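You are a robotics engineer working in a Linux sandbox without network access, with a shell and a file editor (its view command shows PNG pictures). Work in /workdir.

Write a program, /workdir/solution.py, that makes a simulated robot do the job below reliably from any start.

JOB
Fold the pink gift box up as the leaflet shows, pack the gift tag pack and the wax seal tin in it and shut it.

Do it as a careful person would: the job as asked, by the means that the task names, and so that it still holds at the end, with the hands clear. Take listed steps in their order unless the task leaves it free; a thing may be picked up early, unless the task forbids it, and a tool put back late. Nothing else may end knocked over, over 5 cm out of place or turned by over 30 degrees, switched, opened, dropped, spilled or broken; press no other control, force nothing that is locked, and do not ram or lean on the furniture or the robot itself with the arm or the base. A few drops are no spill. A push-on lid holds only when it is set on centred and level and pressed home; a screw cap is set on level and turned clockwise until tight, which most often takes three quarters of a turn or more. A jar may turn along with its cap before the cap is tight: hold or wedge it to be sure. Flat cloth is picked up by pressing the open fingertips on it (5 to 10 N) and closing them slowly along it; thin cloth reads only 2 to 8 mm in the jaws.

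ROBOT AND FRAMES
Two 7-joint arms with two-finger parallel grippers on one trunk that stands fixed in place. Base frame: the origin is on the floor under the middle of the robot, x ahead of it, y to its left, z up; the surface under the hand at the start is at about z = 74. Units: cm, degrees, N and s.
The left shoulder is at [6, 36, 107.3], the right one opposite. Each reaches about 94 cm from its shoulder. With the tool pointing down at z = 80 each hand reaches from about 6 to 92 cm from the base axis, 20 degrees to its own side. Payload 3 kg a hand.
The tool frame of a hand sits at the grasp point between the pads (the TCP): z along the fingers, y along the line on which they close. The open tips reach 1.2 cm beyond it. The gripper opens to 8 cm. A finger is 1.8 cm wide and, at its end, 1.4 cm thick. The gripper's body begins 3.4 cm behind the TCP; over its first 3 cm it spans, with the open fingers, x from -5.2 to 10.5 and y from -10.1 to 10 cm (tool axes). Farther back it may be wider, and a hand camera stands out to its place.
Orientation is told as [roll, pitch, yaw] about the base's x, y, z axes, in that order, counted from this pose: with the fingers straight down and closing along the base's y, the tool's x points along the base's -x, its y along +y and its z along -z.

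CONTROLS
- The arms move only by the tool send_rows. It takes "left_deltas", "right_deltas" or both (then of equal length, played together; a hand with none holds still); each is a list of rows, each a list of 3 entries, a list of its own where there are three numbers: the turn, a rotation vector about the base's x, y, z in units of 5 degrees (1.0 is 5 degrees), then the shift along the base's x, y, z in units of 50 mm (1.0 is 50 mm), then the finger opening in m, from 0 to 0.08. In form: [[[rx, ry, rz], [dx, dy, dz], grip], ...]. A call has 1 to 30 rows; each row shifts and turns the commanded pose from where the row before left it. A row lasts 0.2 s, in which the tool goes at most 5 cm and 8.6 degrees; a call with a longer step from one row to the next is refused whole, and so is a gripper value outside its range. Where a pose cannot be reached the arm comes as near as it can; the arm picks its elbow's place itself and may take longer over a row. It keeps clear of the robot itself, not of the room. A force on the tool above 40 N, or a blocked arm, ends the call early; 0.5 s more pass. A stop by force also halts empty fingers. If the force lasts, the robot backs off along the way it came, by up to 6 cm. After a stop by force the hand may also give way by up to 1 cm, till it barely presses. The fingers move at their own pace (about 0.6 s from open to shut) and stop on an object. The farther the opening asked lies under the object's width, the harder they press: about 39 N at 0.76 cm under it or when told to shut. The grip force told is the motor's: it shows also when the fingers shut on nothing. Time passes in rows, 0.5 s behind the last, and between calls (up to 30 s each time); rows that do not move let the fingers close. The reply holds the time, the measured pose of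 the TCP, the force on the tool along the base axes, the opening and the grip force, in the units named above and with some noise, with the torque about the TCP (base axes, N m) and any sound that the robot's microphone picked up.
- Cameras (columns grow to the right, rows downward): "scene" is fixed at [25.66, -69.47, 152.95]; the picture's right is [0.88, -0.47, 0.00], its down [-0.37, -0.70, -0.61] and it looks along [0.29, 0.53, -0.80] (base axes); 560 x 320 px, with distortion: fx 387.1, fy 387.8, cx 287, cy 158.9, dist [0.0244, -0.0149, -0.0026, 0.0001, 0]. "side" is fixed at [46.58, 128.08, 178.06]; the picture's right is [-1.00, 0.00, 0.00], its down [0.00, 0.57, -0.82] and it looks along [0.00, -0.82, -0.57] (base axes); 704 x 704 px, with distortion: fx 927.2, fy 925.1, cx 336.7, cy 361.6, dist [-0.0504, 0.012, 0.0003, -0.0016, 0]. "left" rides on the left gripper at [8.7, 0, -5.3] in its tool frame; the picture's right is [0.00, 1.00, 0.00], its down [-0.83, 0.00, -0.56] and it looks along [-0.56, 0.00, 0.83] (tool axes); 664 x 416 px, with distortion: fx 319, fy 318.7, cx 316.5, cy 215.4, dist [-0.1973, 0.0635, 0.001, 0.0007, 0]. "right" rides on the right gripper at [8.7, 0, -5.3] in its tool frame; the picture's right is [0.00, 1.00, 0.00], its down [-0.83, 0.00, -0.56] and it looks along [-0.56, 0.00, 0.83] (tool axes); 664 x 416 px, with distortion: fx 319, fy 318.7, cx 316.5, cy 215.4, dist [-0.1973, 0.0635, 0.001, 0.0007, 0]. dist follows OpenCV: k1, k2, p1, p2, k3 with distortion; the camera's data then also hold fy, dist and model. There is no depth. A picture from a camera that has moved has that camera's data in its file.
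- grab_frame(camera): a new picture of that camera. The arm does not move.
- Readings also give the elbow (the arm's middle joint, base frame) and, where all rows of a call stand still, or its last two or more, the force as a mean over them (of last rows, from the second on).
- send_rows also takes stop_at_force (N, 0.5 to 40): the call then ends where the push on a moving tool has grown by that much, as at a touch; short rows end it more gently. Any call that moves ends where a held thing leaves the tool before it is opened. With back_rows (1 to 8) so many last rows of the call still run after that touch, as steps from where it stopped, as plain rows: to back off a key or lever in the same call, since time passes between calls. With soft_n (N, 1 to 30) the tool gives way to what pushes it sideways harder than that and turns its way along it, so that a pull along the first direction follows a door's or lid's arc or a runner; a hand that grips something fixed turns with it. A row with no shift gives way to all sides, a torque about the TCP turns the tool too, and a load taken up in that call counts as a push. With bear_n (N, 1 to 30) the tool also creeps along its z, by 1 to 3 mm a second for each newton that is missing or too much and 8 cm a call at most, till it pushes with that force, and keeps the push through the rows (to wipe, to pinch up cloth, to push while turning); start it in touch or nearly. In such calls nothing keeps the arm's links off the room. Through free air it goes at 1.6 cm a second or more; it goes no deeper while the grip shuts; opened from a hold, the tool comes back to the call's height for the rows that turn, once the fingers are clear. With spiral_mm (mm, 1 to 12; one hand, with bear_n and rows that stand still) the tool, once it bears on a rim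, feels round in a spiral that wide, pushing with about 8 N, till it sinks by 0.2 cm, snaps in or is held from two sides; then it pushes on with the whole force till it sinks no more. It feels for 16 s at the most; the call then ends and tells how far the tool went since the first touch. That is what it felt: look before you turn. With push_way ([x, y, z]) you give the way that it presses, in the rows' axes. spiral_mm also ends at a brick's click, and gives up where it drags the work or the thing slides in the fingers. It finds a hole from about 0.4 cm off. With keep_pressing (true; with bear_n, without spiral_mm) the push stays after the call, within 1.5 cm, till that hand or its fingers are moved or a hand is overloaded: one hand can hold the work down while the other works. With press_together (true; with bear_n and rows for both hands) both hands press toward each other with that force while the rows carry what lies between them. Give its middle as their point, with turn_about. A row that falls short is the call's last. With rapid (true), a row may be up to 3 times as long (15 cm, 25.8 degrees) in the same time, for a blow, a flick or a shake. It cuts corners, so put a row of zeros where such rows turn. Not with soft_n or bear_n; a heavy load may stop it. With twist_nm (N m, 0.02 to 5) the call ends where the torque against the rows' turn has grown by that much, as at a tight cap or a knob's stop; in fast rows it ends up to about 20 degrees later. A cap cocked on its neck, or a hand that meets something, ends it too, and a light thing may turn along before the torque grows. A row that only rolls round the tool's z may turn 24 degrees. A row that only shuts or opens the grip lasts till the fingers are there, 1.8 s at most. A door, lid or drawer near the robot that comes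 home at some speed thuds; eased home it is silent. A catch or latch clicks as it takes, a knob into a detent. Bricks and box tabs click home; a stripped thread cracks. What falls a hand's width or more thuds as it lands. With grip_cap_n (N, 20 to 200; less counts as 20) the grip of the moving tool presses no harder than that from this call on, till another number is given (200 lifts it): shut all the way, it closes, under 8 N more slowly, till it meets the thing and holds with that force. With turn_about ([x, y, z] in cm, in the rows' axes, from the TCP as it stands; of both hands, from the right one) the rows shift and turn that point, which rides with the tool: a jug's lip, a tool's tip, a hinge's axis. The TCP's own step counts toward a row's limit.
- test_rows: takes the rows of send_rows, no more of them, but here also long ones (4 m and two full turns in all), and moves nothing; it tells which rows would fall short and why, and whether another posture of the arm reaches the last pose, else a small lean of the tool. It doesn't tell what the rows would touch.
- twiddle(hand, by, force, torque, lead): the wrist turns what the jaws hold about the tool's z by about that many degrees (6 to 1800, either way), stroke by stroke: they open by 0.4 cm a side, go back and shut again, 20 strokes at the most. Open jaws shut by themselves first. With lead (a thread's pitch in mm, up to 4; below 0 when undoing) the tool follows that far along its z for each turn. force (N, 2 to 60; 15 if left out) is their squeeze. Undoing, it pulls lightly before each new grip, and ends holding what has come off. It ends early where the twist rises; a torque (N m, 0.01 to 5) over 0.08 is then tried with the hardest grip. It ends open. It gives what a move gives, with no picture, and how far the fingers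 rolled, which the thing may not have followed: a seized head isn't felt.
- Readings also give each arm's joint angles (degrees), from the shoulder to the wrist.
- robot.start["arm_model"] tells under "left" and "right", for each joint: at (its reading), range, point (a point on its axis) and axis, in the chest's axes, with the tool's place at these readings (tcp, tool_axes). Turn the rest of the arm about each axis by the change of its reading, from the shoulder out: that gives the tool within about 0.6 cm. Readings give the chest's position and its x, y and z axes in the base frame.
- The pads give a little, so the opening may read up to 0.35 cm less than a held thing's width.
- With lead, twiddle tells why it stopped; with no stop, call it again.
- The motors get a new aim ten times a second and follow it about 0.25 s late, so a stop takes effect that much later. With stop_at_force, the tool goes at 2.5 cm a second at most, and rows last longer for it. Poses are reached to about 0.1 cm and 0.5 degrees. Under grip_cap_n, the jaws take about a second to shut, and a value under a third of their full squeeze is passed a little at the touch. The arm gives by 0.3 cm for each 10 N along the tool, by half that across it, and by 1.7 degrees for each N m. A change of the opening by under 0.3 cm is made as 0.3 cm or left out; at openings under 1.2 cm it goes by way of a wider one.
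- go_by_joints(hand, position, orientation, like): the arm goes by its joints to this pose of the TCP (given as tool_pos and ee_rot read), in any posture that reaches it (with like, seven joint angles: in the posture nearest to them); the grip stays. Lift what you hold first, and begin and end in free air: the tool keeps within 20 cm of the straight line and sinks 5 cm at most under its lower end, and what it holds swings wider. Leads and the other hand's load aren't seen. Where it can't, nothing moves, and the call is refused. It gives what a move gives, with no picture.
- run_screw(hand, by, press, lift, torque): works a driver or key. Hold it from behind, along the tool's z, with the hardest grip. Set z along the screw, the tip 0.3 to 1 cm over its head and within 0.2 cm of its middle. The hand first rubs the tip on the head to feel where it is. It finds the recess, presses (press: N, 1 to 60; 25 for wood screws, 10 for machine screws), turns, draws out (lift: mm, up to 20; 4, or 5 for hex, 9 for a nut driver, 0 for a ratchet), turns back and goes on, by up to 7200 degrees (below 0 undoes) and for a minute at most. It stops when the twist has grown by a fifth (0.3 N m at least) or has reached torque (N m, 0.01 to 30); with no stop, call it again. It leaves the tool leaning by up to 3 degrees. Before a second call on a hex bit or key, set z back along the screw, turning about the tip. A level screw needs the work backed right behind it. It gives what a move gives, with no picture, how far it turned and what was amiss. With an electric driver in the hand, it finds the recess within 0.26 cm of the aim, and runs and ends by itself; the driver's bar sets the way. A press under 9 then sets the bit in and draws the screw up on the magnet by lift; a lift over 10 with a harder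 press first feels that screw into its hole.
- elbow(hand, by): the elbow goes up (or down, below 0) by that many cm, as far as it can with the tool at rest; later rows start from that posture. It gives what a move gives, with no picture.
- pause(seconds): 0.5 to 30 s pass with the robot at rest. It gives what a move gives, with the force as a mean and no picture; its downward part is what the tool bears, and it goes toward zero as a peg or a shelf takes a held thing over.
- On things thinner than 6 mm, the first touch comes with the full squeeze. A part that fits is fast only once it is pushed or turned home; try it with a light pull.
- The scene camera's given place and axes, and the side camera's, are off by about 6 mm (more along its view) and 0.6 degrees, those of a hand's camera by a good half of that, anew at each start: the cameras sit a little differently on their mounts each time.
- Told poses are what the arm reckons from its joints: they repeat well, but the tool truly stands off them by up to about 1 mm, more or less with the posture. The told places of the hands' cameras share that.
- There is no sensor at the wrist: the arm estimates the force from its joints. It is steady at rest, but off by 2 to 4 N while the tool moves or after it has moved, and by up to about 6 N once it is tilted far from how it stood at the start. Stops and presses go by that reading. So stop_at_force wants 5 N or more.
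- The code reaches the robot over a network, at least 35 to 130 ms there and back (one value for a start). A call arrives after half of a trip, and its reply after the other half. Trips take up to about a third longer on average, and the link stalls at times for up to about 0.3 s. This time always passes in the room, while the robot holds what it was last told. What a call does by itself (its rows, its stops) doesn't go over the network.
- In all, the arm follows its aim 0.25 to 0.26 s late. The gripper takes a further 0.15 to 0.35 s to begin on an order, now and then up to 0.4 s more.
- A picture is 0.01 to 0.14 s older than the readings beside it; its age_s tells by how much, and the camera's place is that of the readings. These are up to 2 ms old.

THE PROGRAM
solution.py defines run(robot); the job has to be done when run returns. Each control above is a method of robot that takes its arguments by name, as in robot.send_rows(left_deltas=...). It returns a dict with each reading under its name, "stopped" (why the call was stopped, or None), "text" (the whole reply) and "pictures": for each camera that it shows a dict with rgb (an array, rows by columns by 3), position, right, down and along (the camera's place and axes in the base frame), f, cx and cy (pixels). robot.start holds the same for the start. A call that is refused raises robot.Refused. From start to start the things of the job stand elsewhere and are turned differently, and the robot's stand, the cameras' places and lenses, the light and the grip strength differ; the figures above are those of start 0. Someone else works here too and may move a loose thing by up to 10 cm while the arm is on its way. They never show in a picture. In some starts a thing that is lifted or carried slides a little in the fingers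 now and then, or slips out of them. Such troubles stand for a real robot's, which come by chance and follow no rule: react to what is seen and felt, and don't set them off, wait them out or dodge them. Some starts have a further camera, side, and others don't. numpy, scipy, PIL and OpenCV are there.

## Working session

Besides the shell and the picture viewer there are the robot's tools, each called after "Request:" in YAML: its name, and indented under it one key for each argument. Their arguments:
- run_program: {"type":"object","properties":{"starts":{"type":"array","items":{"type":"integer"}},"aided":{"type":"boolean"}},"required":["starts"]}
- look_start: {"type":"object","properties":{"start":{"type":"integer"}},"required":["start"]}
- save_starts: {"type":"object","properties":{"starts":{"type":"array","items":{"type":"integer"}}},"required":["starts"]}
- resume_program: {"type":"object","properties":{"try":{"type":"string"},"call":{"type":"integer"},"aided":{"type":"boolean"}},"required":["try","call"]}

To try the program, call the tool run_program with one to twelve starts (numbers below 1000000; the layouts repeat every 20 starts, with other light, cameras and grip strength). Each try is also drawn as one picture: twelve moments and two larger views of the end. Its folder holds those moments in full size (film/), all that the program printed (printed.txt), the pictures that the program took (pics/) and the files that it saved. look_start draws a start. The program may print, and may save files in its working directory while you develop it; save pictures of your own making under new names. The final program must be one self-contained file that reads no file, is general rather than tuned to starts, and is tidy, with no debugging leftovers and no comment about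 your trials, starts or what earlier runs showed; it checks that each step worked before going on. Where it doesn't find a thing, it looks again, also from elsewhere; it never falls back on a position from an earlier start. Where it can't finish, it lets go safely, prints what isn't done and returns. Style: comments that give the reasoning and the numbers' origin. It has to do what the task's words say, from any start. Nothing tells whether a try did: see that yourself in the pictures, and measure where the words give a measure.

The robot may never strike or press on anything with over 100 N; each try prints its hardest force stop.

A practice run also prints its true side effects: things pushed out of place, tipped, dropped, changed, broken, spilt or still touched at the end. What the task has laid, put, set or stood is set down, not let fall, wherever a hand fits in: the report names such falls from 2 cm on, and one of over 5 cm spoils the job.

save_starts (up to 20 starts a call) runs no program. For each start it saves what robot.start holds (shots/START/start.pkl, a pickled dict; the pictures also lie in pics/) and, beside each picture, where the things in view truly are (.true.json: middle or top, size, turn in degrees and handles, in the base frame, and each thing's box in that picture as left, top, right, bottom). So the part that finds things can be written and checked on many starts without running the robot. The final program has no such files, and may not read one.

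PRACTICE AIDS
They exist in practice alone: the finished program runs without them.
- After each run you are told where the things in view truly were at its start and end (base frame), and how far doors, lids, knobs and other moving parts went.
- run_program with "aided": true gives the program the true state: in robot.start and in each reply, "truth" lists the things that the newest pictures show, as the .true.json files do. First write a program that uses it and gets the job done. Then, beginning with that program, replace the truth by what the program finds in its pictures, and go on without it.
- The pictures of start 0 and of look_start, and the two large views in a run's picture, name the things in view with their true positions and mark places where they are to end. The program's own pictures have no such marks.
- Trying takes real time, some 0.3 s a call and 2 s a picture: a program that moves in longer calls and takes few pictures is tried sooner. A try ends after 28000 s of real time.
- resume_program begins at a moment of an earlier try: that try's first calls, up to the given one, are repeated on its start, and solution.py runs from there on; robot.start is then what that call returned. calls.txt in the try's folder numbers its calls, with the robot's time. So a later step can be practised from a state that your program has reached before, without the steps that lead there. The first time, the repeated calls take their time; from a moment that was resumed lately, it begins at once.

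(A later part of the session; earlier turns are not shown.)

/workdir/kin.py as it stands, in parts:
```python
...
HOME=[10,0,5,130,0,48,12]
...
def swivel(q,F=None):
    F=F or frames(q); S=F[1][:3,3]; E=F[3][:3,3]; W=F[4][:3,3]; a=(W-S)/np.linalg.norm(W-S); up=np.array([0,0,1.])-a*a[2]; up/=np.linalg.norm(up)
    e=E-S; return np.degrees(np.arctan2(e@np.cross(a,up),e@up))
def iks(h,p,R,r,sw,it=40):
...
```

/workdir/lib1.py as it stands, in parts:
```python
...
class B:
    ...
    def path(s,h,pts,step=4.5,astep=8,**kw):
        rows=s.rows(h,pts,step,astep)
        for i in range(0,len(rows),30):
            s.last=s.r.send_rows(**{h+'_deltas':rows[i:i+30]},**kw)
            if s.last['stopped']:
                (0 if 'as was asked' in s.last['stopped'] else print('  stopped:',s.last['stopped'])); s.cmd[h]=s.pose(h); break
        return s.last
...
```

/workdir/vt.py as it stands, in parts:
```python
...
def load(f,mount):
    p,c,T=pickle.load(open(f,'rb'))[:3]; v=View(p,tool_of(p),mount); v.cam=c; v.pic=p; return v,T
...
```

```bash
cd /workdir; cat src/d_fold.py; ls runs | tail -30
```

```text
# ------------------------------------------------------------------------------------------------------- folding

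def lean(degrees, rot=DOWN):
    """Leans a hand's wrist towards the box's back (or, below zero, towards its front)."""
    return turn("x", degrees) @ rot


def way(angle):
    """The direction from the box's back over its top to its front, in which the back wall and the lid swing."""
    return vec(0, -cos(angle), sin(angle))


def press(rig, box, hand, point, rot, opening, force, at=(0, 0, TIP)):
    """Presses fingertips on a point of the card and keeps the push while the other hand works. A hard touch can
    trip the force limit, so the last millimetres are slow, and a trip only starts the press anew."""
    way_down = [box.pose(vec(*point) + over * UP, rot, opening, at) for over in (1.8, 0.9, 0.45, 0.2, 0.05, -0.1)]
    for last in (False, False, True):
        try:
            rig.move(hand, *way_down)
            rig.move(hand, *[Pose()] * 5, bear_n=force, keep_pressing=True, push_way=[0, 0, -1])
            break
        except Hitch:
            if last:
                raise
    rig.resync(hand)
    tip = box.local(rig.told[hand].pos + rig.told[hand].rot @ at)
    if abs(tip[2] - point[2]) > 0.6:
        raise Hitch("the holding hand did not meet the card where it should be")


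def hold_flat(rig, box, hand, u, v, opening, yaw=0):
    """Pins a flat panel. 27 N gives about 13 N of friction; the lean keeps the two wrists apart."""
    rot = turn("z", yaw) @ (lean(-7, TO_FRONT) if hand == box.front else lean(7, TO_BACK))
    rig.travel({hand: [box.pose((u, v, 6.5), rot, opening)]})
    press(rig, box, hand, (u, v, CARD), rot, opening, 27)


class Flap:
    """A flap that lies flat, and the poses of the shut fingers that fold it. They work with the outer face of a
    fingertip, the only flat side it has; places are given for the lower edge of that face."""

    def __init__(self, box, hinge, out, length, rot):
        self.box, self.hinge, self.out, self.length, self.rot = box, vec(*hinge, 0), vec(*out, 0), length, rot
        self.corner = vec(0, 0, TIP) - FINGER * np.round(self.out @ rot)

    def at(self, out, height, tilt=0):
        rot = spin(np.cross(UP, self.out), tilt) @ self.rot
        return self.box.pose(self.hinge + out * self.out + height * UP, rot, 0, self.corner)

    def edge(self, angle, push, below=0.0, tilt=0):
        """Against the free edge of the flap at this angle, pushed in by `push`."""
        return self.at(self.length * cos(angle) + CARD / 2 * sin(angle) - push,
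                       max(0, self.length * sin(angle) - below), tilt)

    def face(self, angle, radius, tilt=0):
        """Against the underside of the flap at this angle."""
        return self.at(radius * cos(angle) + CARD / 2 * sin(angle),
                       radius * sin(angle) + CARD / 2 * (1 - cos(angle)), tilt)


def feel_edge(rig, hand, flap):
    """Finds the flap's edge by touch and moves `flap` there. False if the finger went under it instead."""
    on, beyond = flap.length - 1.8, flap.length + 0.7
    # The card's top gives the height: the fingertip has to pass the table by a hair to meet a 3 mm edge.
    # The pad gives by 0.04 mm a newton.
    rig.move(hand, *[flap.at(on, height) for height in (2, 1, 0.6, 0.4, 0.25, 0.1, -0.05)])
    low = rig.measured(hand).pos[2] + 0.004 * rig.force(hand)[2] - TABLE - TIP - 0.195
    start = flap.at(beyond, low)
    rig.move(hand, flap.at(on, 1.2), flap.at(beyond + 0.3, 1.2), flap.at(beyond + 0.3, low + 0.3),
             flap.at(beyond, low + 0.15), start)
    miss = start.pos[2] - rig.measured(hand).pos[2]
    if abs(miss) > 0.04:
        rig.shift(hand, miss * UP)
    out = flap.box.axes @ flap.out
    # The force estimate jumps as the arm starts, so only a stop that a second try cannot pass is the edge.
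    for attempt in range(5):
        gone = (start.pos - rig.measured(hand).pos) @ out
        if rig.shift(hand, (gone - 1.7) * out, stop_at_force=7, step=0.1):
            return False
        if attempt and (start.pos - rig.measured(hand).pos) @ out - gone < 0.15:
            break
    off = (rig.told[hand].pos - flap.edge(0, 0).pos) @ out + 0.08    # the stop comes 0.8 mm after the touch
    flap.hinge = flap.hinge + off * flap.out + low * UP
    return True


def raise_edge(rig, hand, flap, last):
    """No finger fits under flat card, so its edge is lifted by friction: pushed towards the crease, then along its
    arc. It then rests high enough for a fingertip. The arms give about 1 cm for 22 N, so the push is 13 N. First the
    finger draws back and settles, since feeling may leave it a millimetre high. False if it felt no edge."""
    push = 0.6
    if not feel_edge(rig, hand, flap):
        return False
    rig.move(hand, *[flap.at(flap.length - share * push, -0.03) for share in (*[-0.1] * 3, 0.2, 0.45, 0.7, 0.9, 0.9)],
             *[flap.edge(a, push) for a in (1, 3, 6, *range(10, last + 1, 5))])
    return True


def fold_over(rig, hand, flap, angle, last, tilt=0, seconds=3):
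    """Bends a flap that stands at `angle` over to `last`, lets the crease set and backs off along the same arc."""
    length = flap.length
    rig.travel({hand: [flap.at(length - 1.8 if angle < 10 else length + 0.85, 6.5)]})
    if angle < 10:
        raise_edge(rig, hand, flap, 35)
    push = 0.15 if angle < 10 else 0.45    # an edge that was only seen, not felt, is known to 3 mm

    def tilted(a):
        return tilt * np.clip((a - 35) / 55, 0, 1)

    rig.move(hand, *[flap.at(length + 0.85, height) for height in (2.5, 1, 0.4)],
             *[flap.edge(a, push, 0.75, tilted(a)) for a in range(13, 91, 11)],
             *[flap.face(a, length - 1.1, tilted(a)) for a in (*range(100, last - 3, 12), last)])
    rig.wait(seconds)
    rig.move(hand, *[flap.face(a, length - 0.95, tilted(a)) for a in (145, 120, 90) if a < last],
             flap.at(2.3, length - 1), flap.at(2.3, 6.5))


def fold_side(rig, box, s, angle):
    """Pressed towards 164 degrees, a side wall comes to rest about upright. Its ears prop it up on the flat panels
    and give way only slowly, so it is held longer than the other flaps."""
    rig.travel({box.front: [box.pose((-2.2 * s, 4, 8), lean(-7, TO_FRONT), 7)],
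                box.back: [box.pose((12 * s, -8, 8), TO_BACK, 0)]})
    hold_flat(rig, box, box.front, -2.2 * s, 4, 7)
    fold_over(rig, box.back, Flap(box, (HALF_U * s, -6.2), (s, 0), WALL, TO_BACK), angle, 164, seconds=6)


def pinch_side(rig, box, hand, s, v, rot, outwards=0):
    """Takes a standing side wall between the fingers. Returns the pose on it, as a function of the box's frame."""
    rot = turn("y", s * outwards) @ rot

    def on_wall(frame, height=2.2, grip=None):
        return frame.pose((s * (HALF_U + height * sin(outwards)), v, height), rot, grip)

    rig.travel({hand: [on_wall(box, 6.5, 3.5)]})
    rig.move(hand, on_wall(box), step=1.5)
    rig.grip(hand, 0, grip_cap_n=60)
    return on_wall


def release(rig, hand):
    rig.grip(hand, 3.5)
    rig.rise({hand: 6.5})


def fold_ear(rig, box, hand, s, end):
    """Swings the ear at the front (end 1) or back (end -1) of side s round until it almost lies on that side. One
    finger pushes it; then the jaws close on ear and side together, so the side takes no load. The hand starts far
    out, so it leans in: that keeps it from its own shoulder, and the other finger over low things on the table."""
    rot = TO_FRONT if end > 0 else TO_BACK
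    side_u, opening, radius, low = HALF_U + 0.1, 4.5, 3.6, 2.6

    def at(angle, height=low, gap=0.0):
        stand_off = CARD / 2 + gap + FINGER / 2 * abs(cos(angle)) + HALF_PAD * abs(sin(angle))
        u = side_u - radius * sin(angle) + stand_off * cos(angle)
        v = EAR_V + radius * cos(angle) + stand_off * sin(angle)
        leaning = turn("y", -s * np.clip((60 - angle) / 9, 0, 10)) @ rot
        return box.pose((s * u, end * v, height), leaning, opening, (0, -s * end * (opening + FINGER) / 2, TIP))

    rig.travel({hand: [at(-35, 6.5, 1.0)]})
    rig.move(hand, at(-35, low, 1.0), *[at(a) for a in range(-30, 151, 15)],
             box.pose((s * (side_u - 0.65), end * 5.0, low), rot))
    rig.grip(hand, 1.8)
    rig.wait(2)
    rig.grip(hand, opening)
    rig.move(hand, at(150), at(120), at(90), at(75), at(75, 6.5))


def leading(box, v, height, opening, tilt):
    """The front hand, placed by the outer edge of the fingertip that is nearer to the box's back."""
    return box.pose((1.2, v, height), lean(-tilt), opening, (0, -opening / 2 - FINGER, TIP))


def trailing(box, v, height, opening, tilt):
    """The front hand, placed by the inner edge of its other fingertip."""
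    return box.pose((1.2, v, height), lean(-tilt), opening, (0, opening / 2, TIP))


def front_lies_flat(rig, box):
    """Whether the front hand sees card where the strip's last centimetre lay. That needs no fitted camera."""
    view = View(rig.picture(FRONT), rig.measured(FRONT), np.zeros(6))
    return view.at(view.pink, box.world([(u, 15.7, CARD) for u in range(-5, 1)])).mean() > 0.5


def lift_front(rig, box, raised):
    """Swings the front wall, with wall top and inner wall as one strip, upright. It comes to rest half way."""
    rig.travel({FRONT: [box.pose((1.2, 19, 9), DOWN, 0)], BACK: [box.pose((0, -6, 8), lean(7, TO_BACK), 7)]})
    hold_flat(rig, box, BACK, 0, -4.7, 7)
    flap = Flap(box, (1.2, HALF_V), (0, 1), 9.05, DOWN)
    if not raised:
        rig.move(FRONT, flap.at(flap.length - 1.8, 6))
        if raise_edge(rig, FRONT, flap, 40) and front_lies_flat(rig, box):
            raise Hitch("the edge slipped off the finger")    # met head on, the strip would buckle at the wall top

    def polar(a, radius, tilt):
        """The fingertip reaches 1 cm under the strip's end."""
        return leading(box, flap.hinge[1] + radius * cos(a) - sin(tilt), radius * sin(a) - cos(tilt), 0, tilt)

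    rig.move(FRONT, leading(box, 17.5, 4, 0, 0), leading(box, 17.5, 1, 0, 0), leading(box, 17.3, 0.25, 0, 0),
             polar(8, 8.85, 0), polar(13, 8.75, 3), *[polar(a, 8.75, min(22, a / 2.5)) for a in range(20, 101, 10)])
    rig.wait(1)
    rig.move(FRONT, polar(75, 9.5, 12), polar(55, 11, 20))


def crease_inner_wall(rig, box, angles):
    """Holds the inner wall and bends it by 100 degrees while the front wall goes down again. Unbent, the strip
    would fold at whichever of its three creases gave first."""
    def held(wall, top, inner, grip=None, radius=2.1):
        tip = (vec(0, HALF_V, CARD / 2) + WALL * way(180 - wall) + WALL_TOP * way(180 - wall - top)
               + radius * way(180 - wall - top - inner))
        return box.pose(tip, lean(wall + top + inner - 90), grip)

    start, end = vec(*angles) + (3, 2, 3), vec(3, 14, 103)
    rig.travel({FRONT: [box.pose((0, 17, 13), DOWN, 4), held(*start, 4, 6.5)]})
    rig.move(FRONT, held(*start, 4, 4.5), held(*start))
    rig.grip(FRONT, 0, grip_cap_n=200)
    rig.move(FRONT, *[held(*between) for between in np.linspace(start, end, 13)[1:]])
    rig.wait(2.5)
    rig.move(FRONT, held(20, 8, 65))
    rig.grip(FRONT, 4.2)
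    rig.move(FRONT, held(20, 8, 65, radius=7))


def roll_front(rig, box, sprung):
    """Pushes the front wall up, rolls the inner wall over the ears and presses its tabs into the floor's slots."""
    rig.travel({FRONT: [leading(box, 17, 9, 4.2, 0)], BACK: [box.pose((-4.75, -6, 8), lean(7, TO_BACK), 1.3)]})
    hold_flat(rig, box, BACK, -4.75, -5.2, 1.3, yaw=-8)    # in the corner and turned away: 1 cm between the grippers
    if sprung:
        # After a roll that did not lock, the inner wall is bent far enough to pass under the leading finger.
        rig.move(FRONT, trailing(box, 12, 7, 6.5, 25), trailing(box, 12, 2.2, 6.5, 25))
        upright = (10, 2.6, 6.5, 25), (7.9, 3.5, 6.5, 25), (8, 3.5, 4.2, 22)
        rig.move(FRONT, *[trailing(box, *p) for p in upright], step=1.2)
    else:
        over = (13, 4), (11.5, 4.7), (10, 5.5), (8.2, 6.1), (6.4, 6.2), (4.8, 5.8), (3.7, 5.1)
        rig.move(FRONT, leading(box, 16, 4, 4.2, 0), *[leading(box, *p, 4.2, 12) for p in over], step=1.2)
    # One finger has led the inner wall over the top. The other now backs the front wall while the jaws close.
    for p in ((8.6, 3.4, 3.9, 12), (8.4, 2.7, 3.7, 12), (8.1, 2.0, 3.1, 10), (8.0, 1.85, 2.6, 9), (7.9, 1.7, 2.1, 8),
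              (7.9, 1.8, 1.5, 6)):
        rig.move(FRONT, trailing(box, *p), trailing(box, *p))
    seat_tabs(rig, box)
    rig.grip(FRONT, 3)


def seat_tabs(rig, box):
    """Presses on the wall top with the palm, while the jaws keep the tabs over their slots. That takes an opening
    within 0.7 mm of the three layers' thickness: any wider and the tabs land on the floor, any narrower and the
    pads stick on the front wall. Tilted by 17 degrees, the palm arrives before the fingertips meet the floor."""
    def at(v, height):
        return box.pose((0.2, v, height), turn("y", 17) @ DOWN)

    rig.move(FRONT, at(EAR_V, 1.2), step=0.15)    # slowly, since the pads drag on the springy walls
    opening, rig.clicks = 0.95, 0
    for _ in range(6):
        # A firm pinch draws the hand onto the wall's true middle; a little beyond it, the inner pad does the work.
        rig.grip(FRONT, 0.5)
        rig.wait(0.5)
        middle = box.local(rig.measured(FRONT).pos)[1] + 0.12
        rig.grip(FRONT, 1.6)
        rig.travel({FRONT: [at(middle, 1.2)]}, within=0.03)
        rig.grip(FRONT, opening)
        rig.wait(0.5)
        if rig.reply[FRONT + "_grasp_force"] > 8:
            opening += 0.05
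            continue
        rig.travel({FRONT: [at(middle, 1.2)]}, within=0.03)
        # The two tabs click home at 25 to 30 N, most of which goes into bending the wall top.
        with suppress(Hitch):
            for height in 0.5, *np.arange(0.15, -1, -0.12):
                if rig.clicks < 2 and rig.force(FRONT)[2] < 32:
                    rig.move(FRONT, at(middle, height))
        rig.wait(1)
        if rig.clicks > 1:
            return
        rig.travel({FRONT: [at(middle, 1.2)]})
        opening -= 0.03


def on_lid(wall, lid, radius, behind=0.0):
    """A point of the lid, `radius` from its crease, with the back wall and the lid at these angles."""
    return (vec(0, -HALF_V, CARD / 2) + BACK_WALL * way(wall) + radius * way(wall + lid)
            + behind * way(wall + lid - 90))


def hold_rim(rig, box):
    """Pins the box by the top of its front wall, leaning well out of the way of the lid's flap."""
    rot, at = lean(-40, TO_FRONT), (0.3, 0, TIP)
    rig.travel({FRONT: [box.pose((0, 7.8, 8), rot, 0, at)]})
    press(rig, box, FRONT, (0, 7.8, RIM), rot, 0, 18, at)


def hold_lid(rig, box, wall, lid):
    """Pins the lid on the table. Where it stands a little, the fingertips meet it at the spot that they are to hold,
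    since the box slides more easily than they do."""
    rot, edge, radius = lean(-7, TO_FRONT), (-HALF_PAD, 0, TIP), 5
    spot = on_lid(wall, lid, radius, -CARD / 2)
    rig.travel({FRONT: [box.pose(spot + 7 * UP, rot, 3, edge)]})
    rig.move(FRONT, box.pose(vec(*spot[:2], max(spot[2], 2.1)), rot, 3, edge), step=2)
    press(rig, box, FRONT, on_lid(0, 0, radius - HALF_PAD, -CARD / 2), rot, 3, 27)


def lid_flap(rig, box):
    """Brings the back hand to the lid's flap. It works off the middle, where the two wrists are farther apart."""
    rig.travel({BACK: [box.pose((4.7, -33, 6.5), TO_BACK, 0), box.pose((4.7, -33, 6.5), DOWN)]})
    return Flap(box, (4.7, FLAP_V), (0, -1), FLAP, DOWN)


def lift_back(rig, box, wall, lid, bend):
    """Lifts back wall, lid and flap off the table as one strip, until it stays high enough to be taken hold of."""
    def under(wall, lid, bend, tilt=40, reach=1.5):
        end = on_lid(wall, lid, LID) + FLAP * way(wall + lid + bend) + CARD / 2 * way(wall + lid + bend - 90)
        return box.pose(end + (4.7, 0, 0) - reach * way(90 - tilt), lean(tilt), 0, (0, FINGER, TIP))

    flap = lid_flap(rig, box)
    if wall + lid + bend < 10:
        hold_lid(rig, box, wall, lid)    # held farther off, the strip would buckle under the push on its edge
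        rig.move(BACK, flap.at(FLAP - 1.8, 6))
        raise_edge(rig, BACK, flap, 35)
        rig.move(BACK, flap.at(FLAP + 0.85, 2.5))
    rig.move(BACK, *[flap.at(FLAP + 0.85, height) for height in (2.5, 1, 0.4)])
    rig.rise({FRONT: 6.5})
    hold_flat(rig, box, FRONT, 0, -3, 3)
    # The finger leans more and more, to get under the flap's end as the table leaves it room.
    arc = ((0, 0, 14, 0, 0.6), (0, 0, 24, 10, 1), (2, 1, 30, 20, 1.3), (8, 4, 30, 30), (15, 8, 30, 35), (30, 14, 28),
           (55, 21, 22))
    rig.move(BACK, *[under(*p) for p in arc], step=2)
    rig.wait(2)
    rig.move(BACK, under(25, 6, 15), box.pose((4.7, -36, 10), lean(30)))


def swing_lid(rig, box, start, far, rest):
    """Takes the lid by its flap and bends the creases of back wall, lid and flap from the angles `start` to `far`.
    It lets go at `rest`, about where they spring back to."""
    def held(wall, lid, bend, grip=None, radius=1.7):
        return box.pose(on_lid(wall, lid, LID) + radius * way(wall + lid + bend), lean(90 - wall - lid - bend), grip)

    rig.travel({BACK: [box.pose((0, -33, 22), DOWN, 4), held(*start, 4, 7.5)]})
    hold_rim(rig, box)
    rig.move(BACK, held(*start))
    rig.grip(BACK, 0, grip_cap_n=200)
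    rig.move(BACK, *[held(*between) for between in np.linspace(start, far, 13)[1:]])
    rig.wait(2.5)
    rig.move(BACK, *[held(*between) for between in np.linspace(far, rest, 6)[1:]])
    rig.grip(BACK, 4)
    rig.move(BACK, held(*rest, radius=7.5), box.pose((0, -33, 22), DOWN))


def behind_lid(box, wall, lid, radius, tilt=38):
    """The back hand, with its shut fingertips against the lid's outside."""
    return box.pose(on_lid(wall, lid, radius, CARD / 2), lean(tilt, TO_BACK), 0, (-HALF_PAD, 0, TIP))


def push_back_up(rig, box):
    """Pushes the lid from behind until the back wall stands against the sides. The fingertip slides outwards as it
    goes: its drag brings the wall up before the lid's own crease gives. The hand comes in as low as its camera
    allows, so that the palm passes under the flap's edge; head on, that edge would jam."""
    rig.travel({BACK: [box.pose((0, -32, 16), lean(20, TO_BACK), 0), box.pose((0, -29, 4), lean(38, TO_BACK))]})
    hold_rim(rig, box)
    arc = ((15, 2, 9.3), (28, 4, 9.3), (40, 6, 9.3), (50, 8, 9.4), (60, 10, 9.5), (70, 12, 9.6), (80, 15, 9.8),
           (90, 20, 10), (90, 30, 10.2))
    rig.move(BACK, *[behind_lid(box, *p) for p in arc], step=1.2)


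def shut_lid(rig, box):
    """The back hand pushes the lid up and over; the front hand tucks the flap in behind the front wall."""
    def tucker(v, height, tilt=20):
        return box.pose((0, v, height), lean(-tilt, TO_FRONT), 0, (-HALF_PAD, 0, TIP))

    push_back_up(rig, box)
    try:
        rig.move(BACK, *[behind_lid(box, 90, *p) for p in ((40, 10.4), (50, 10.5), (58, 10.6), (64, 10.7))], step=1.2)
        rig.leave({FRONT: [box.pose((0, 8.8, 5.6), lean(-40, TO_FRONT)), tucker(10, 5.8, 30)]})
        rig.move(BACK, behind_lid(box, 90, 69, 10.7, 35))
        rig.move(FRONT, tucker(8.6, 5.6), tucker(7.5, 5.4), tucker(6.2, 5.3), step=0.5)
        # At 78 degrees the flap's end is 0.7 cm under the rim, and the front hand can leave.
        rig.move(BACK, behind_lid(box, 90, 78, 10.7, 32), step=0.5)
        if rig.force(BACK)[2] > 14:
            raise Hitch("the lid is caught on the rim")
    finally:
        # Straight up, the front hand would catch the flap and bend it back.
        rig.leave({FRONT: [tucker(9, 5.6), tucker(13, 6), tucker(16, 10)]})


def press_lid(rig, box):
    """Presses the lid flush, where friction holds it. It can come up a little as the box settles, hence twice."""
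    for _ in range(2):
        rig.move(BACK, *[behind_lid(box, 90, lid, 10.7, 10) for lid in (82, 86, 89)], step=0.5)
        rig.wait(2)
    rig.rise({BACK: 12})
115_start247
115_start248
115_start249
116_start250
116_start251
116_start252
116_start253
116_start254
116_start255
116_start256
116_start257
116_start258
116_start259
117_start308
117_start330
118_start328
119_start348
120_start368
121_start260
121_start261
121_start262
121_start263
121_start264
121_start265
121_start266
121_start267
121_start268
121_start269
122_start262
123_start263
```

```bash
cd /workdir; cat > tmp/near.py <<'E'
import sys; sys.path.insert(0,'.')
from kin import *
DOWN=np.diag([-1.,1,-1])
def tz(a): return Rot.from_euler('z',a,degrees=True).as_matrix()
np.set_printoptions(precision=0,suppress=True)
for xy in [(34.3,40.9),(32,36),(36,40),(38,44),(40,40)]:
  for z in (75.5,85):
    for sw in (0,20,40,60,-30):
      r,e=iks('left',[*xy,z],tz(0)@DOWN,[-40,30,60,150,-30,50,0] if sw>0 else HOME,sw,300)
      print(xy,z,sw,r,round(e,2),round(swivel(r)))
E
python tmp/near.py; python - <<'E'
import json,glob
for f in sorted(glob.glob('/workdir/shots/0/*.true.json'))[:1]+sorted(glob.glob('/workdir/shots/0/pics/*scene*.true.json'))[:1]:
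    print(f); print(open(f).read()[:3000])
E
```

```text
(34.3, 40.9) 75.5 0 [-10.  16.   1. 171.   2.  -7. -11.] 0.0 0
(34.3, 40.9) 75.5 20 [-76.  27.  44. 161. -93.  18.  57.] 0.0 20
(34.3, 40.9) 75.5 40 [-98.  43.  60. 161. -98.  37.  55.] 0.01 40
(34.3, 40.9) 75.5 60 [-110.   60.   66.  162. -103.   55.   51.] 0.01 60
(34.3, 40.9) 75.5 -30 [ 32.  36. -53. 156. -91. -28.  76.] 0.01 -30
(34.3, 40.9) 85 0 [-10. -14.  -0. 174.   0.  17. -10.] 2.58 0
(34.3, 40.9) 85 20 [-141.   22.  115.  173.  -51.   26.   24.] 0.0 20
(34.3, 40.9) 85 40 [-129.   40.   98.  170.  -71.   43.   36.] 0.01 40
(34.3, 40.9) 85 60 [-126.   60.   92.  169.  -82.   61.   41.] 0.0 60
(34.3, 40.9) 85 -30 [-67. -31.  76. 171.  63.  34. -51.] 0.0 -30
(32, 36) 75.5 0 [ -0.  16.   0. 174.  -0. -11.   0.] 1.56 0
(32, 36) 75.5 20 [-70.  26.  45. 164. -99.  18.  72.] 0.0 20
(32, 36) 75.5 40 [ -92.   42.   61.  165. -102.   37.   66.] 0.0 40
(32, 36) 75.5 60 [-104.   59.   65.  166. -107.   54.   61.] 0.0 60
(32, 36) 75.5 -30 [ 43.  34. -55. 163. -81. -28.  74.] 0.0 -30
(32, 36) 85 0 [  0. -21.  -0. 174.   0.  19.   0.] 6.0 0
(32, 36) 85 20 [-144.   25.  125.  174.  -51.   26.   32.] 4.24 20
(32, 36) 85 40 [-128.   41.  103.  174.  -72.   42.   45.] 0.93 40
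(32, 36) 85 60 [-124.   60.   94.  174.  -82.   61.   49.] 0.0 60
(32, 36) 85 -30 [-47. -32.  69. 174.  64.  34. -40.] 2.19 -30
(36, 40) 75.5 0 [ -8.  17.   1. 169.   3.  -6. -10.] 0.0 0
(36, 40) 75.5 20 [-72.  27.  43. 159. -89.  18.  57.] 0.0 20
(36, 40) 75.5 40 [-93.  43.  60. 159. -96.  37.  56.] 0.01 40
(36, 40) 75.5 60 [-105.   61.   66.  160. -102.   55.   53.] 0.0 60
(36, 40) 75.5 -30 [  8.  18. -34. 166. -70.  -5.  45.] 4.95 -11
(36, 40) 85 0 [ -6. -11.  -2. 174.  -1.  17.  -7.] 0.0 0
(36, 40) 85 20 [-133.   21.  110.  170.  -50.   26.   26.] 0.01 20
(36, 40) 85 40 [-122.   40.   95.  167.  -70.   43.   39.] 0.0 40
(36, 40) 85 60 [-121.   60.   91.  166.  -81.   61.   44.] 0.0 60
(36, 40) 85 -30 [-70. -30.  80. 168.  62.  34. -49.] 0.0 -30
(38, 44) 75.5 0 [-13.  18.   1. 164.   7.  -2. -20.] 0.01 0
(38, 44) 75.5 20 [-75.  28.  42. 156. -82.  19.  46.] 0.0 20
(38, 44) 75.5 40 [-96.  44.  60. 155. -92.  37.  47.] 0.0 40
(38, 44) 75.5 60 [-108.   62.   67.  156.  -99.   55.   45.] 0.0 60
(38, 44) 75.5 -30 [-18.  18.  -3. 163. -28.  -2.   7.] 0.05 -1
(38, 44) 85 0 [-10.  -7.  -5. 169.  -2.  18. -13.] 0.0 1
(38, 44) 85 20 [-127.   20.  101.  165.  -49.   27.   19.] 0.0 20
(38, 44) 85 40 [-122.   40.   91.  163.  -69.   43.   32.] 0.0 40
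(38, 44) 85 60 [-121.   60.   89.  161.  -81.   61.   37.] 0.02 60
(38, 44) 85 -30 [-85. -30.  86. 164.  61.  35. -56.] 0.0 -30
(40, 40) 75.5 0 [ -6.  18.   0. 163.   5.  -1. -10.] 0.0 0
(40, 40) 75.5 20 [-66.  29.  42. 154. -80.  19.  51.] 0.0 20
(40, 40) 75.5 40 [-87.  45.  59. 154. -90.  37.  54.] 0.01 40
(40, 40) 75.5 60 [-98.  62.  67. 154. -98.  55.  52.] 0.0 60
(40, 40) 75.5 -30 [ 65.  36. -52. 154.  86.  28. -67.] 0.02 -30
(40, 40) 85 0 [ -3.  -5.  -4. 167.  -1.  18.  -6.] 0.0 0
(40, 40) 85 20 [-115.   20.   96.  163.  -48.   27.   26.] 0.0 20
(40, 40) 85 40 [-111.   40.   89.  160.  -69.   43.   40.] 0.01 40
(40, 40) 85 60 [-111.   60.   88.  159.  -80.   61.   45.] 0.0 60
(40, 40) 85 -30 [-81. -30.  89. 162.  60.  35. -48.] 0.0 -30
/workdir/shots/0/pics/000_scene.true.json
{"time_s": 0.0, "things": [{"name": "pink gift box", "centre": [47.1, -14.0, 74.1], "size": [16.3, 15.3, 0.3], "yaw": 153.0, "tilt": 0, "foot_top_z": [74.0, 74.3], "box": [228, 136, 296, 186]}, {"name": "gift tag pack", "centre": [41.9, 14.2, 74.8], "size": [5.2, 9.0, 1.7], "yaw": -21.0, "tilt": 0, "foot_top_z": [74.0, 75.7], "box": [194, 82, 214, 110]}, {"name": "pink gift box inside", "top": [47.0, -14.2, 74.3], "size": [13.6, 11.6], "yaw": 153.0}, {"name": "wax seal tin", "centre": [53.1, 13.0, 74.8], "size": [4.8, 4.8, 1.7], "yaw": -76.0, "tilt": 0, "foot_top_z": [74.0, 75.7], "box": [232, 78, 250, 94]}, {"name": "pink gift box left back ear", "centre": [51.9, -27.4, 74.1], "handles": [[50.3, -28.6, 74.1]], "moves": "turns", "axis": [-0.89, 0.45, 0.0], "pivot": [53.1, -25.2, 74.1], "now": 0.0, "shut_open": [90.0, 0.0], "box": [297, 183, 313, 202]}, {"name": "pink gift box left side", "centre": [56.3, -18.7, 74.1], "moves": "turns", "axis": [-0.45, -0.89, 0.0], "pivot": [54.4, -17.7, 74.1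], "now": 0.0, "shut_open": [90.0, 0.0], "box": [294, 137, 313, 184]}, {"name": "pink gift box left lid wing", "centre": [46.7, -35.6, 74.1], "handles": [[47.2, -36.9, 74.1]], "moves": "turns", "axis": [-0.45, -0.89, 0.0], "pivot": [45.4, -34.6, 74.1], "now": 0.0, "shut_open": [90.0, 0.0], "box": [294, 202, 312, 255]}, {"name": "pink gift box back wall", "centre": [42.7, -22.8, 74.1], "moves": "turns", "axis": [-0.89, 0.45, 0.0], "pivot": [43.7, -20.9, 74.1], "now": -0.0, "shut_open": [90.0, 0.0], "box": [227, 184, 296, 202]}, {"name": "pink gift box left front ear", "centre": [60.8, -9.7, 74.1], "handles": [[61.0, -7.5, 74.1]], "moves": "turns", "axis": [0.89, -0.45, 0.0], "pivot": [59.7, -12.2, 74.1], "now": -0.0, "shut_open": [90.0, 0.0], "box": [294, 121, 309, 137]}, {"name": "pink gift box lid", "centre": [38.5, -31.1, 74.1], "moves": "turns", "axis": [-0.89, 0.45, 0.0], "pivot": [41.7, -24.7, 74.1], "now": 0.0, "shut_open": [90.0, 0.0], "box": [224, 200, 297, 260]}, {"name": "pink gift box front wall", "centre": [51.6, -5.3, 74.1], "moves": "turns", "axis": [0.89, -0.45, 0.0], "pivot": [50.6, -7.2, 74.1], "now": -0.0, "shut_open": [90.0, 0.0], "box": [232, 124, 294, 138]}, {"name": "roller handle", "centre": [69.0, -46.1, 76.5], "size": [19.4, 3.2, 4.9], "yaw": -90.0, "tilt": 0, "foot_top_z": [74.0, 78.9], "box": [383, 185, 446, 261]}, {"name": "pink gift box wall top", "centre": [52.7, -3.0, 74.1], "moves": "turns", "axis": [0.89, -0.45, 0.0], "pivot": [52.5, -3.4, 74.1], "now": -0.0, "shut_open": [90.0, 0.0], "box": [235, 122, 293, 125]}, {"name": "iron type holder", "centre": [69.0, 4.0, 75.0], "size": [21.1, 8.4, 2.1], "yaw": -90.0, "tilt": 0, "foot_top_z": [74.0, 76.1], "box": [274, 65, 333, 117]}, {"name": "pink gift box right back ear", "centre": [33.5, -18.1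, 74.1], "handles": [[33.1, -19.9, 74.1]], "moves": "turns", "axis": [-0.89, 0.45, 0.0], "pivot": [34.6, -15.9, 74.1], "now": 0.0, "shut_open": [90.0, 0.0], "box": [211, 185, 228, 204]}, {"nam
```

```bash
cd /workdir; cat runs/123_start263/printed.txt | tail -30; ls runs/121_start263 runs/121_start263/film; cat runs/121_start263/printed.txt; cat runs/121_start262/printed.txt
```

```text
{'left_tool_pos': [34.52, 40.88, 81.05], 'left_ee_rot': [0.2, -0.4, -0.1], 'left_contact_force': [-2.4, -0.9, -0.4], 'left_moment': [0.07, -0.19, -0.06], 'left_opening': 0.01, 'left_grasp_force': 0.0, 'left_joint angles': [-111.9, 3.4, 93.1, 173.6, -29.2, 7.0, 10.1], 'left_elbow': [13.09, 40.41, 138.9]} None
time_s: 669.0
left_tool_pos: [34.52, 40.88, 81.05]
left_ee_rot: [0.2, -0.4, -0.1]
left_contact_force: [-2.4, -0.9, -0.4]
left_moment: [0.07, -0.19, -0.06]
left_opening: 0.01
left_grasp_force: 0.0
left_joint angles: [-111.9, 3.4, 93.1, 173.6, -29.2, 7.0, 10.1]
left_elbow: [13.09, 40.41, 138.9]
left hand out of reach, approached as far as the arm can: row 1 (row 1: joint 4 at its end (1 is at the shoulder); short by 4.1 cm and 0.0 degrees)
right_tool_pos: [44.29, -16.83, 91.26]
right_ee_rot: [0.0,
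{'name': 'pink gift box', 'centre': [43.4, 18.1, 74.1], 'size': [16.3, 15.3, 0.3], 'yaw': -179.0, 'tilt': 0, 'foot_top_z': [74.0, 74.3]}
{'name': 'gift tag pack', 'centre': [34.3, 40.9, 74.8], 'size': [5.2, 9.0, 1.7], 'yaw': 90.0, 'tilt': 0, 'foot_top_z': [74.0, 75.7]}
runs/121_start263:
calls.txt
film
film.png
pics
printed.txt
solution.py

runs/121_start263/film:
00_0s.png
01_37s.png
02_60s.png
03_98s.png
04_128s.png
05_186s.png
06_233s.png
07_324s.png
08_403s.png
09_557s.png
10_656s.png
11_737s.png
setting the wax seal tin aside: stopped in row 5 (left hand): the held thing left the tool
packing the gift tag pack: the jaws do not hold the gift tag pack across
packing the gift tag pack: the jaws do not hold the gift tag pack across
packing the gift tag pack: the jaws do not hold the gift tag pack across
packing the gift tag pack: the jaws do not hold the gift tag pack across
packing the gift tag pack: the jaws do not hold the gift tag pack across
Stopped at: packing the gift tag pack. Not done: pack items, shut box
packing the gift tag pack: stopped in row 12 (left hand): the force on the tool passed its limit at 40 N (the readings are from after the stop)
packing the gift tag pack: stopped in row 2 (left hand): the force on the tool passed its limit at 40 N (the readings are from after the stop)
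packing the gift tag pack: the jaws do not hold the gift tag pack across
packing the gift tag pack: the jaws do not hold the gift tag pack across
packing the gift tag pack: the jaws do not hold the gift tag pack across
Stopped at: packing the gift tag pack. Not done: pack items, shut box
```

```bash
cd /workdir; python - <<'E'
import json,glob
for s in range(20):
    T={}
    for f in glob.glob(f'shots/{s}/pics/*.true.json'):
        for t in json.load(open(f))['things']: T[t['name']]=t
    print(s,[(n[:10],t['centre'][:2],t['size'],t['yaw']) for n,t in T.items() if not n.startswith('pink') and 'centre' in t])
E
```

```text
0 [('gift tag p', [41.9, 14.2], [5.2, 9.0, 1.7], -21.0), ('wax seal t', [53.1, 13.0], [4.8, 4.8, 1.7], -76.0), ('roller han', [69.0, -46.1], [19.4, 3.2, 4.9], -90.0), ('iron type ', [69.0, 4.0], [21.1, 8.4, 2.1], -90.0)]
1 [('gift tag p', [35.2, 12.3], [5.2, 9.0, 1.7], 152.0), ('wax seal t', [52.4, 8.7], [4.8, 4.8, 1.7], -114.0), ('iron type ', [64.0, 4.0], [21.1, 8.4, 2.1], -90.0)]
2 [('gift tag p', [35.5, 17.5], [5.2, 9.0, 1.7], -108.0), ('wax seal t', [49.1, 16.9], [4.8, 4.8, 1.7], -91.0), ('iron type ', [64.0, 9.0], [21.1, 8.4, 2.1], -90.0), ('gift box l', [87.7, -15.3], [42.0, 19.3, 26.5], -100.0), ('roller han', [64.0, -41.1], [19.4, 3.2, 4.9], -90.0)]
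3 [('gift tag p', [39.4, 16.8], [5.2, 9.0, 1.7], 87.0), ('wax seal t', [49.1, 17.7], [4.8, 4.8, 1.7], -77.0), ('gift box l', [88.3, -13.3], [42.0, 19.3, 26.5], -92.0), ('roller han', [64.0, -41.1], [19.4, 3.2, 4.9], -90.0)]
4 [('gift tag p', [37.2, 15.1], [5.2, 9.0, 1.7], -24.0), ('wax seal t', [51.5, 15.2], [4.8, 4.8, 1.7], -75.0)]
5 [('gift tag p', [35.5, 13.8], [5.2, 9.0, 1.7], 104.0), ('wax seal t', [50.1, 14.2], [4.8, 4.8, 1.7], -73.0), ('iron type ', [64.0, 9.0], [21.1, 8.4, 2.1], -90.0)]
6 [('gift tag p', [41.9, 16.3], [5.2, 9.0, 1.7], -102.0), ('wax seal t', [59.3, 20.2], [4.8, 4.8, 1.7], -105.0)]
7 [('gift tag p', [37.2, 13.9], [5.2, 9.0, 1.7], 80.0), ('wax seal t', [50.8, 11.3], [4.8, 4.8, 1.7], -96.0), ('iron type ', [64.0, 4.0], [21.1, 8.4, 2.1], -90.0), ('roller han', [64.0, -46.1], [19.4, 3.2, 4.9], -90.0), ('gift box l', [82.0, -22.4], [42.0, 19.3, 26.5], -96.0)]
8 [('gift tag p', [38.7, 4.5], [5.2, 9.0, 1.7], 169.0), ('wax seal t', [51.9, 3.9], [4.8, 4.8, 1.7], -116.0), ('iron type ', [64.0, -6.0], [21.1, 8.4, 2.1], -90.0), ('roller han', [64.0, -56.1], [19.4, 3.2, 4.9], -90.0), ('gift box l', [83.9, -28.8], [42.0, 19.3, 26.5], -91.0)]
9 [('gift tag p', [35.3, 15.5], [5.2, 9.0, 1.7], 158.0), ('wax seal t', [52.0, 14.3], [4.8, 4.8, 1.7], -109.0), ('gift box l', [81.7, -21.7], [42.0, 19.3, 26.5], -91.0)]
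10 [('gift tag p', [35.7, 18.4], [5.2, 9.0, 1.7], -59.0), ('wax seal t', [51.1, 20.1], [4.8, 4.8, 1.7], -77.0), ('iron type ', [64.0, 9.0], [21.1, 8.4, 2.1], -90.0)]
11 [('gift tag p', [37.9, 13.6], [5.2, 9.0, 1.7], -33.0), ('wax seal t', [50.8, 14.8], [4.8, 4.8, 1.7], -55.0), ('iron type ', [69.0, 9.0], [21.1, 8.4, 2.1], -90.0)]
12 [('gift tag p', [33.7, 8.2], [5.2, 9.0, 1.7], 85.0), ('wax seal t', [46.8, 4.0], [4.8, 4.8, 1.7], -109.0), ('iron type ', [64.0, -1.0], [21.1, 8.4, 2.1], -90.0)]
13 [('gift tag p', [31.4, 3.7], [5.2, 9.0, 1.7], -142.0), ('wax seal t', [48.9, 5.0], [4.8, 4.8, 1.7], -87.0), ('iron type ', [64.0, -1.0], [21.1, 8.4, 2.1], -90.0)]
14 [('gift tag p', [50.4, 12.8], [5.2, 9.0, 1.7], -166.0), ('wax seal t', [60.7, 11.1], [4.8, 4.8, 1.7], -124.0), ('iron type ', [74.0, 4.0], [21.1, 8.4, 2.1], -90.0)]
15 [('gift tag p', [36.3, 24.3], [5.2, 9.0, 1.7], -7.0), ('wax seal t', [46.6, 20.1], [4.8, 4.8, 1.7], -79.0), ('iron type ', [64.0, 14.0], [21.1, 8.4, 2.1], -90.0)]
16 [('gift tag p', [39.9, 14.1], [5.2, 9.0, 1.7], 163.0), ('wax seal t', [51.6, 13.7], [4.8, 4.8, 1.7], -76.0), ('roller han', [64.0, -46.1], [19.4, 3.2, 4.9], -90.0), ('iron type ', [64.0, 4.0], [21.1, 8.4, 2.1], -90.0)]
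17 [('gift tag p', [36.5, 17.2], [5.2, 9.0, 1.7], -69.0), ('wax seal t', [45.7, 16.7], [4.8, 4.8, 1.7], -92.0), ('roller han', [64.0, -41.1], [19.4, 3.2, 4.9], -90.0)]
18 [('gift tag p', [40.7, 9.8], [5.2, 9.0, 1.7], 73.0), ('wax seal t', [52.1, 4.5], [4.8, 4.8, 1.7], -61.0), ('roller han', [69.0, -51.1], [19.4, 3.2, 4.9], -90.0), ('iron type ', [69.0, -1.0], [21.1, 8.4, 2.1], -90.0)]
19 [('gift tag p', [40.5, 6.0], [5.2, 9.0, 1.7], -151.0), ('wax seal t', [51.8, 9.5], [4.8, 4.8, 1.7], -113.0), ('iron type ', [69.0, -1.0], [21.1, 8.4, 2.1], -90.0)]
```

View /workdir/runs/121_start262/film.png

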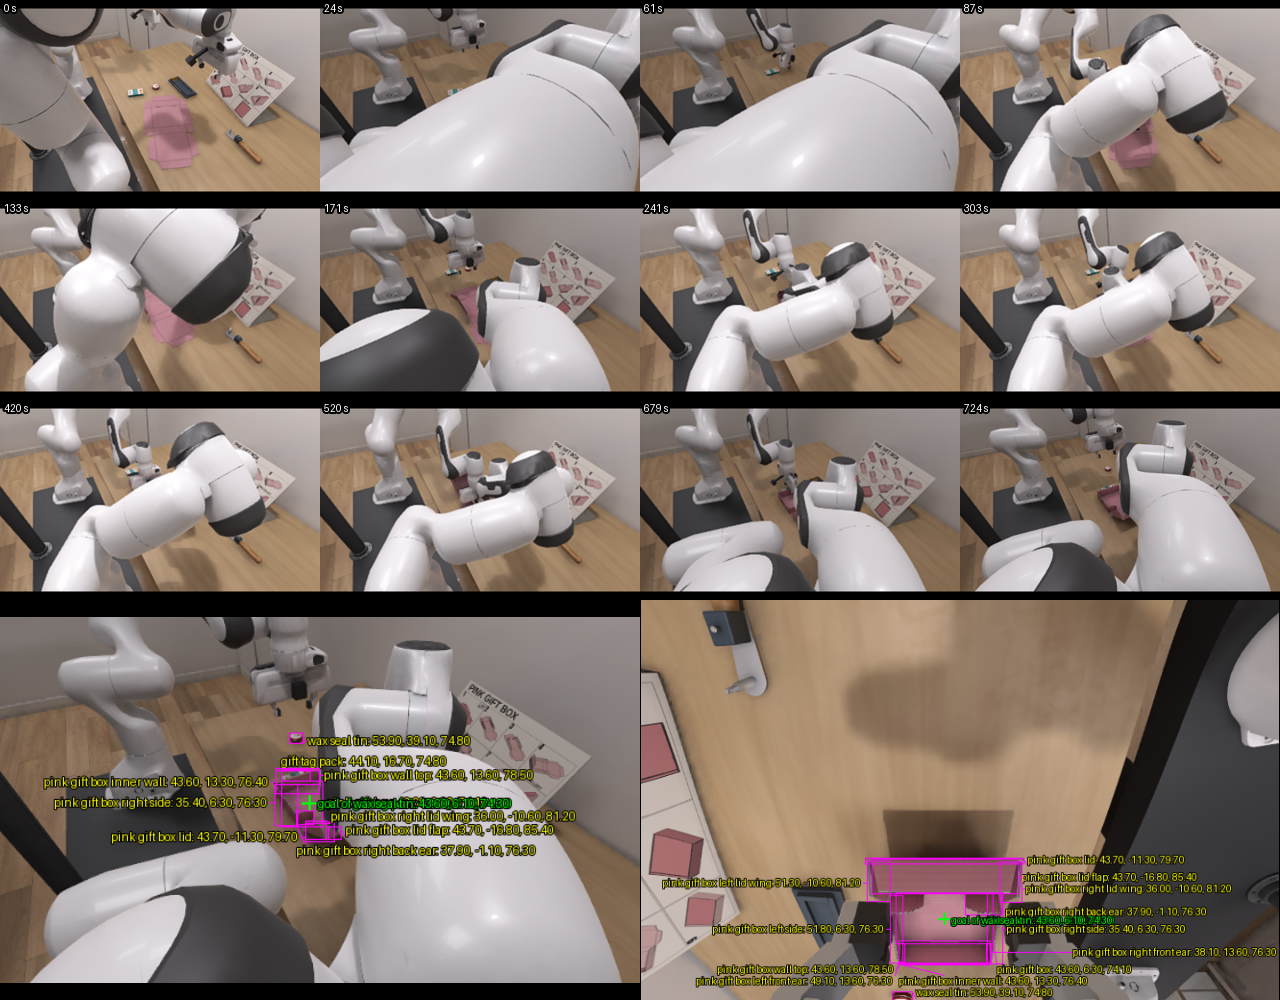

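View /workdir/start0/pics/000_side.png

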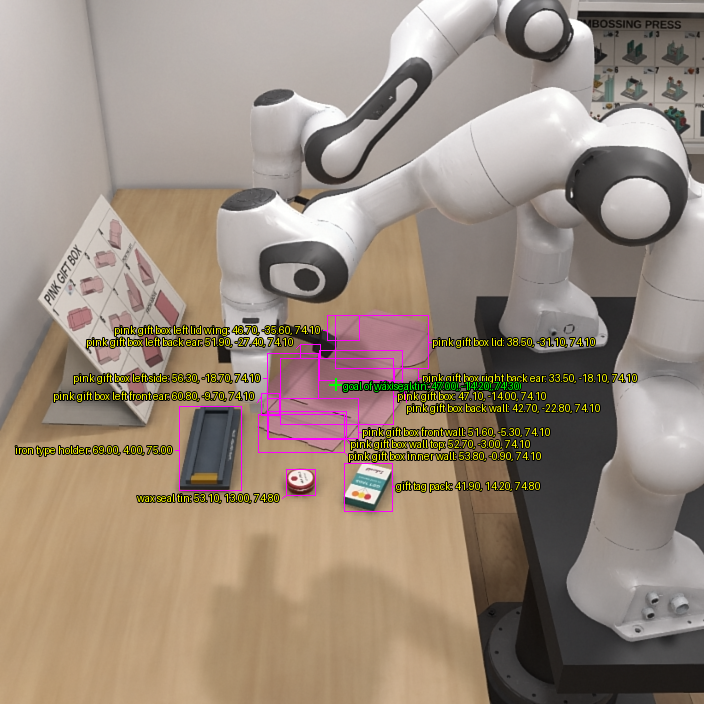

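```bash
cd /workdir; cat mont.py; ls runs/121_start263/pics | head -12; ls runs/121_start263/pics | wc -l
```

```text
import sys,cv2,numpy as np,glob
run=glob.glob(f'/workdir/runs/{sys.argv[1]}*')[0]; names=sys.argv[2].split(','); 
crop=list(map(int,sys.argv[3].split(','))) if len(sys.argv)>3 and sys.argv[3]!='-' else None; sc=float(sys.argv[4]) if len(sys.argv)>4 else 1; cols=int(sys.argv[5]) if len(sys.argv)>5 else 2
ims=[]
for n in names:
    i=cv2.imread(f'{run}/{n}.png')
    if crop: i=i[crop[1]:crop[3],crop[0]:crop[2]]
    i=cv2.resize(i,None,fx=sc,fy=sc,interpolation=cv2.INTER_CUBIC); cv2.putText(i,n,(4,14),0,.5,(255,255,255),2); cv2.putText(i,n,(4,14),0,.5,(0,0,0),1); ims.append(i)
H=max(i.shape[0] for i in ims); W=max(i.shape[1] for i in ims)
ims=[cv2.copyMakeBorder(i,0,H-i.shape[0],0,W-i.shape[1],0) for i in ims]
while len(ims)%cols: ims.append(np.zeros_like(ims[0]))
cv2.imwrite('/workdir/tmp/o.png',np.vstack([np.hstack(ims[k:k+cols]) for k in range(0,len(ims),cols)]))
000_left.json
000_left.png
000_right.json
000_right.png
000_scene.json
000_scene.png
000_side.json
000_side.png
006_left.json
006_left.png
007_right.json
007_right.png
100
```

```bash
cd /workdir; grep -H -i "left the tool\|jaws do not\|finger met\|40 N" runs/1[01]*/printed.txt runs/12*/printed.txt | sed 's/(the readings.*//' | cut -c1-190 | tail -50
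```

```text
runs/109_start236/printed.txt:setting the gift tag pack aside: the jaws do not hold the gift tag pack across
runs/109_start236/printed.txt:folding the first side up: stopped in row 8 (left hand): the force on the tool passed its limit at 40 N 
runs/109_start236/printed.txt:folding the first side up: stopped in row 8 (left hand): the force on the tool passed its limit at 40 N 
runs/110_start236/printed.txt:stopped in row 1 (right hand): the force on the tool passed its limit at 40 N 
runs/111_start236/printed.txt:<run_path>.Hitch: stopped in row 2 (right hand): the force on the tool passed its limit at 40 N 
runs/114_start316/printed.txt:setting the gift tag pack aside: stopped in row 15 (left hand): the held thing left the tool
runs/114_start317/printed.txt:setting the wax seal tin aside: stopped in row 5 (left hand): the held thing left the tool
runs/114_start317/printed.txt:packing the wax seal tin: stopped in row 9 (left hand): the held thing left the tool
runs/115_start242/printed.txt:setting the gift tag pack aside: stopped in row 1 (left hand): the force on the tool passed its limit at 40 N 
runs/115_start244/printed.txt:setting the wax seal tin aside: the jaws do not hold the wax seal tin across
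runs/115_start245/printed.txt:packing the wax seal tin: stopped in row 4 (left hand): the held thing left the tool
runs/115_start246/printed.txt:packing the gift tag pack: a finger met something on its way down to the gift tag pack
runs/116_start252/printed.txt:standing the lid up again: stopped in row 1 (left hand): the force on the tool passed its limit at 40 N 
runs/116_start256/printed.txt:setting the gift tag pack aside: a finger met something on its way down to the gift tag pack
runs/116_start256/printed.txt:setting the gift tag pack aside: stopped in row 8 (left hand): the held thing left the tool
runs/116_start259/printed.txt:packing the gift tag pack: a finger met something on its way down to the gift tag pack
runs/121_start262/printed.txt:packing the gift tag pack: stopped in row 12 (left hand): the force on the tool passed its limit at 40 N 
runs/121_start262/printed.txt:packing the gift tag pack: stopped in row 2 (left hand): the force on the tool passed its limit at 40 N 
runs/121_start262/printed.txt:packing the gift tag pack: the jaws do not hold the gift tag pack across
runs/121_start262/printed.txt:packing the gift tag pack: the jaws do not hold the gift tag pack across
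runs/121_start262/printed.txt:packing the gift tag pack: the jaws do not hold the gift tag pack across
runs/121_start263/printed.txt:setting the wax seal tin aside: stopped in row 5 (left hand): the held thing left the tool
runs/121_start263/printed.txt:packing the gift tag pack: the jaws do not hold the gift tag pack across
runs/121_start263/printed.txt:packing the gift tag pack: the jaws do not hold the gift tag pack across
runs/121_start263/printed.txt:packing the gift tag pack: the jaws do not hold the gift tag pack across
runs/121_start263/printed.txt:packing the gift tag pack: the jaws do not hold the gift tag pack across
runs/121_start263/printed.txt:packing the gift tag pack: the jaws do not hold the gift tag pack across
runs/121_start264/printed.txt:setting the gift tag pack aside: a finger met something on its way down to the gift tag pack
runs/121_start268/printed.txt:setting the wax seal tin aside: a finger met something on its way down to the wax seal tin
runs/121_start269/printed.txt:setting the wax seal tin aside: stopped in row 5 (left hand): the held thing left the tool
runs/122_start262/printed.txt:{'left_tool_pos': [43.82, 14.99, 79.76], 'left_ee_rot': [-0.6, 0.0, -0.1], 'left_contact_force': [-0.6, -0.8, 4.1], 'left_moment': [-0.16, -0.07, -0.16], 'left_
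```

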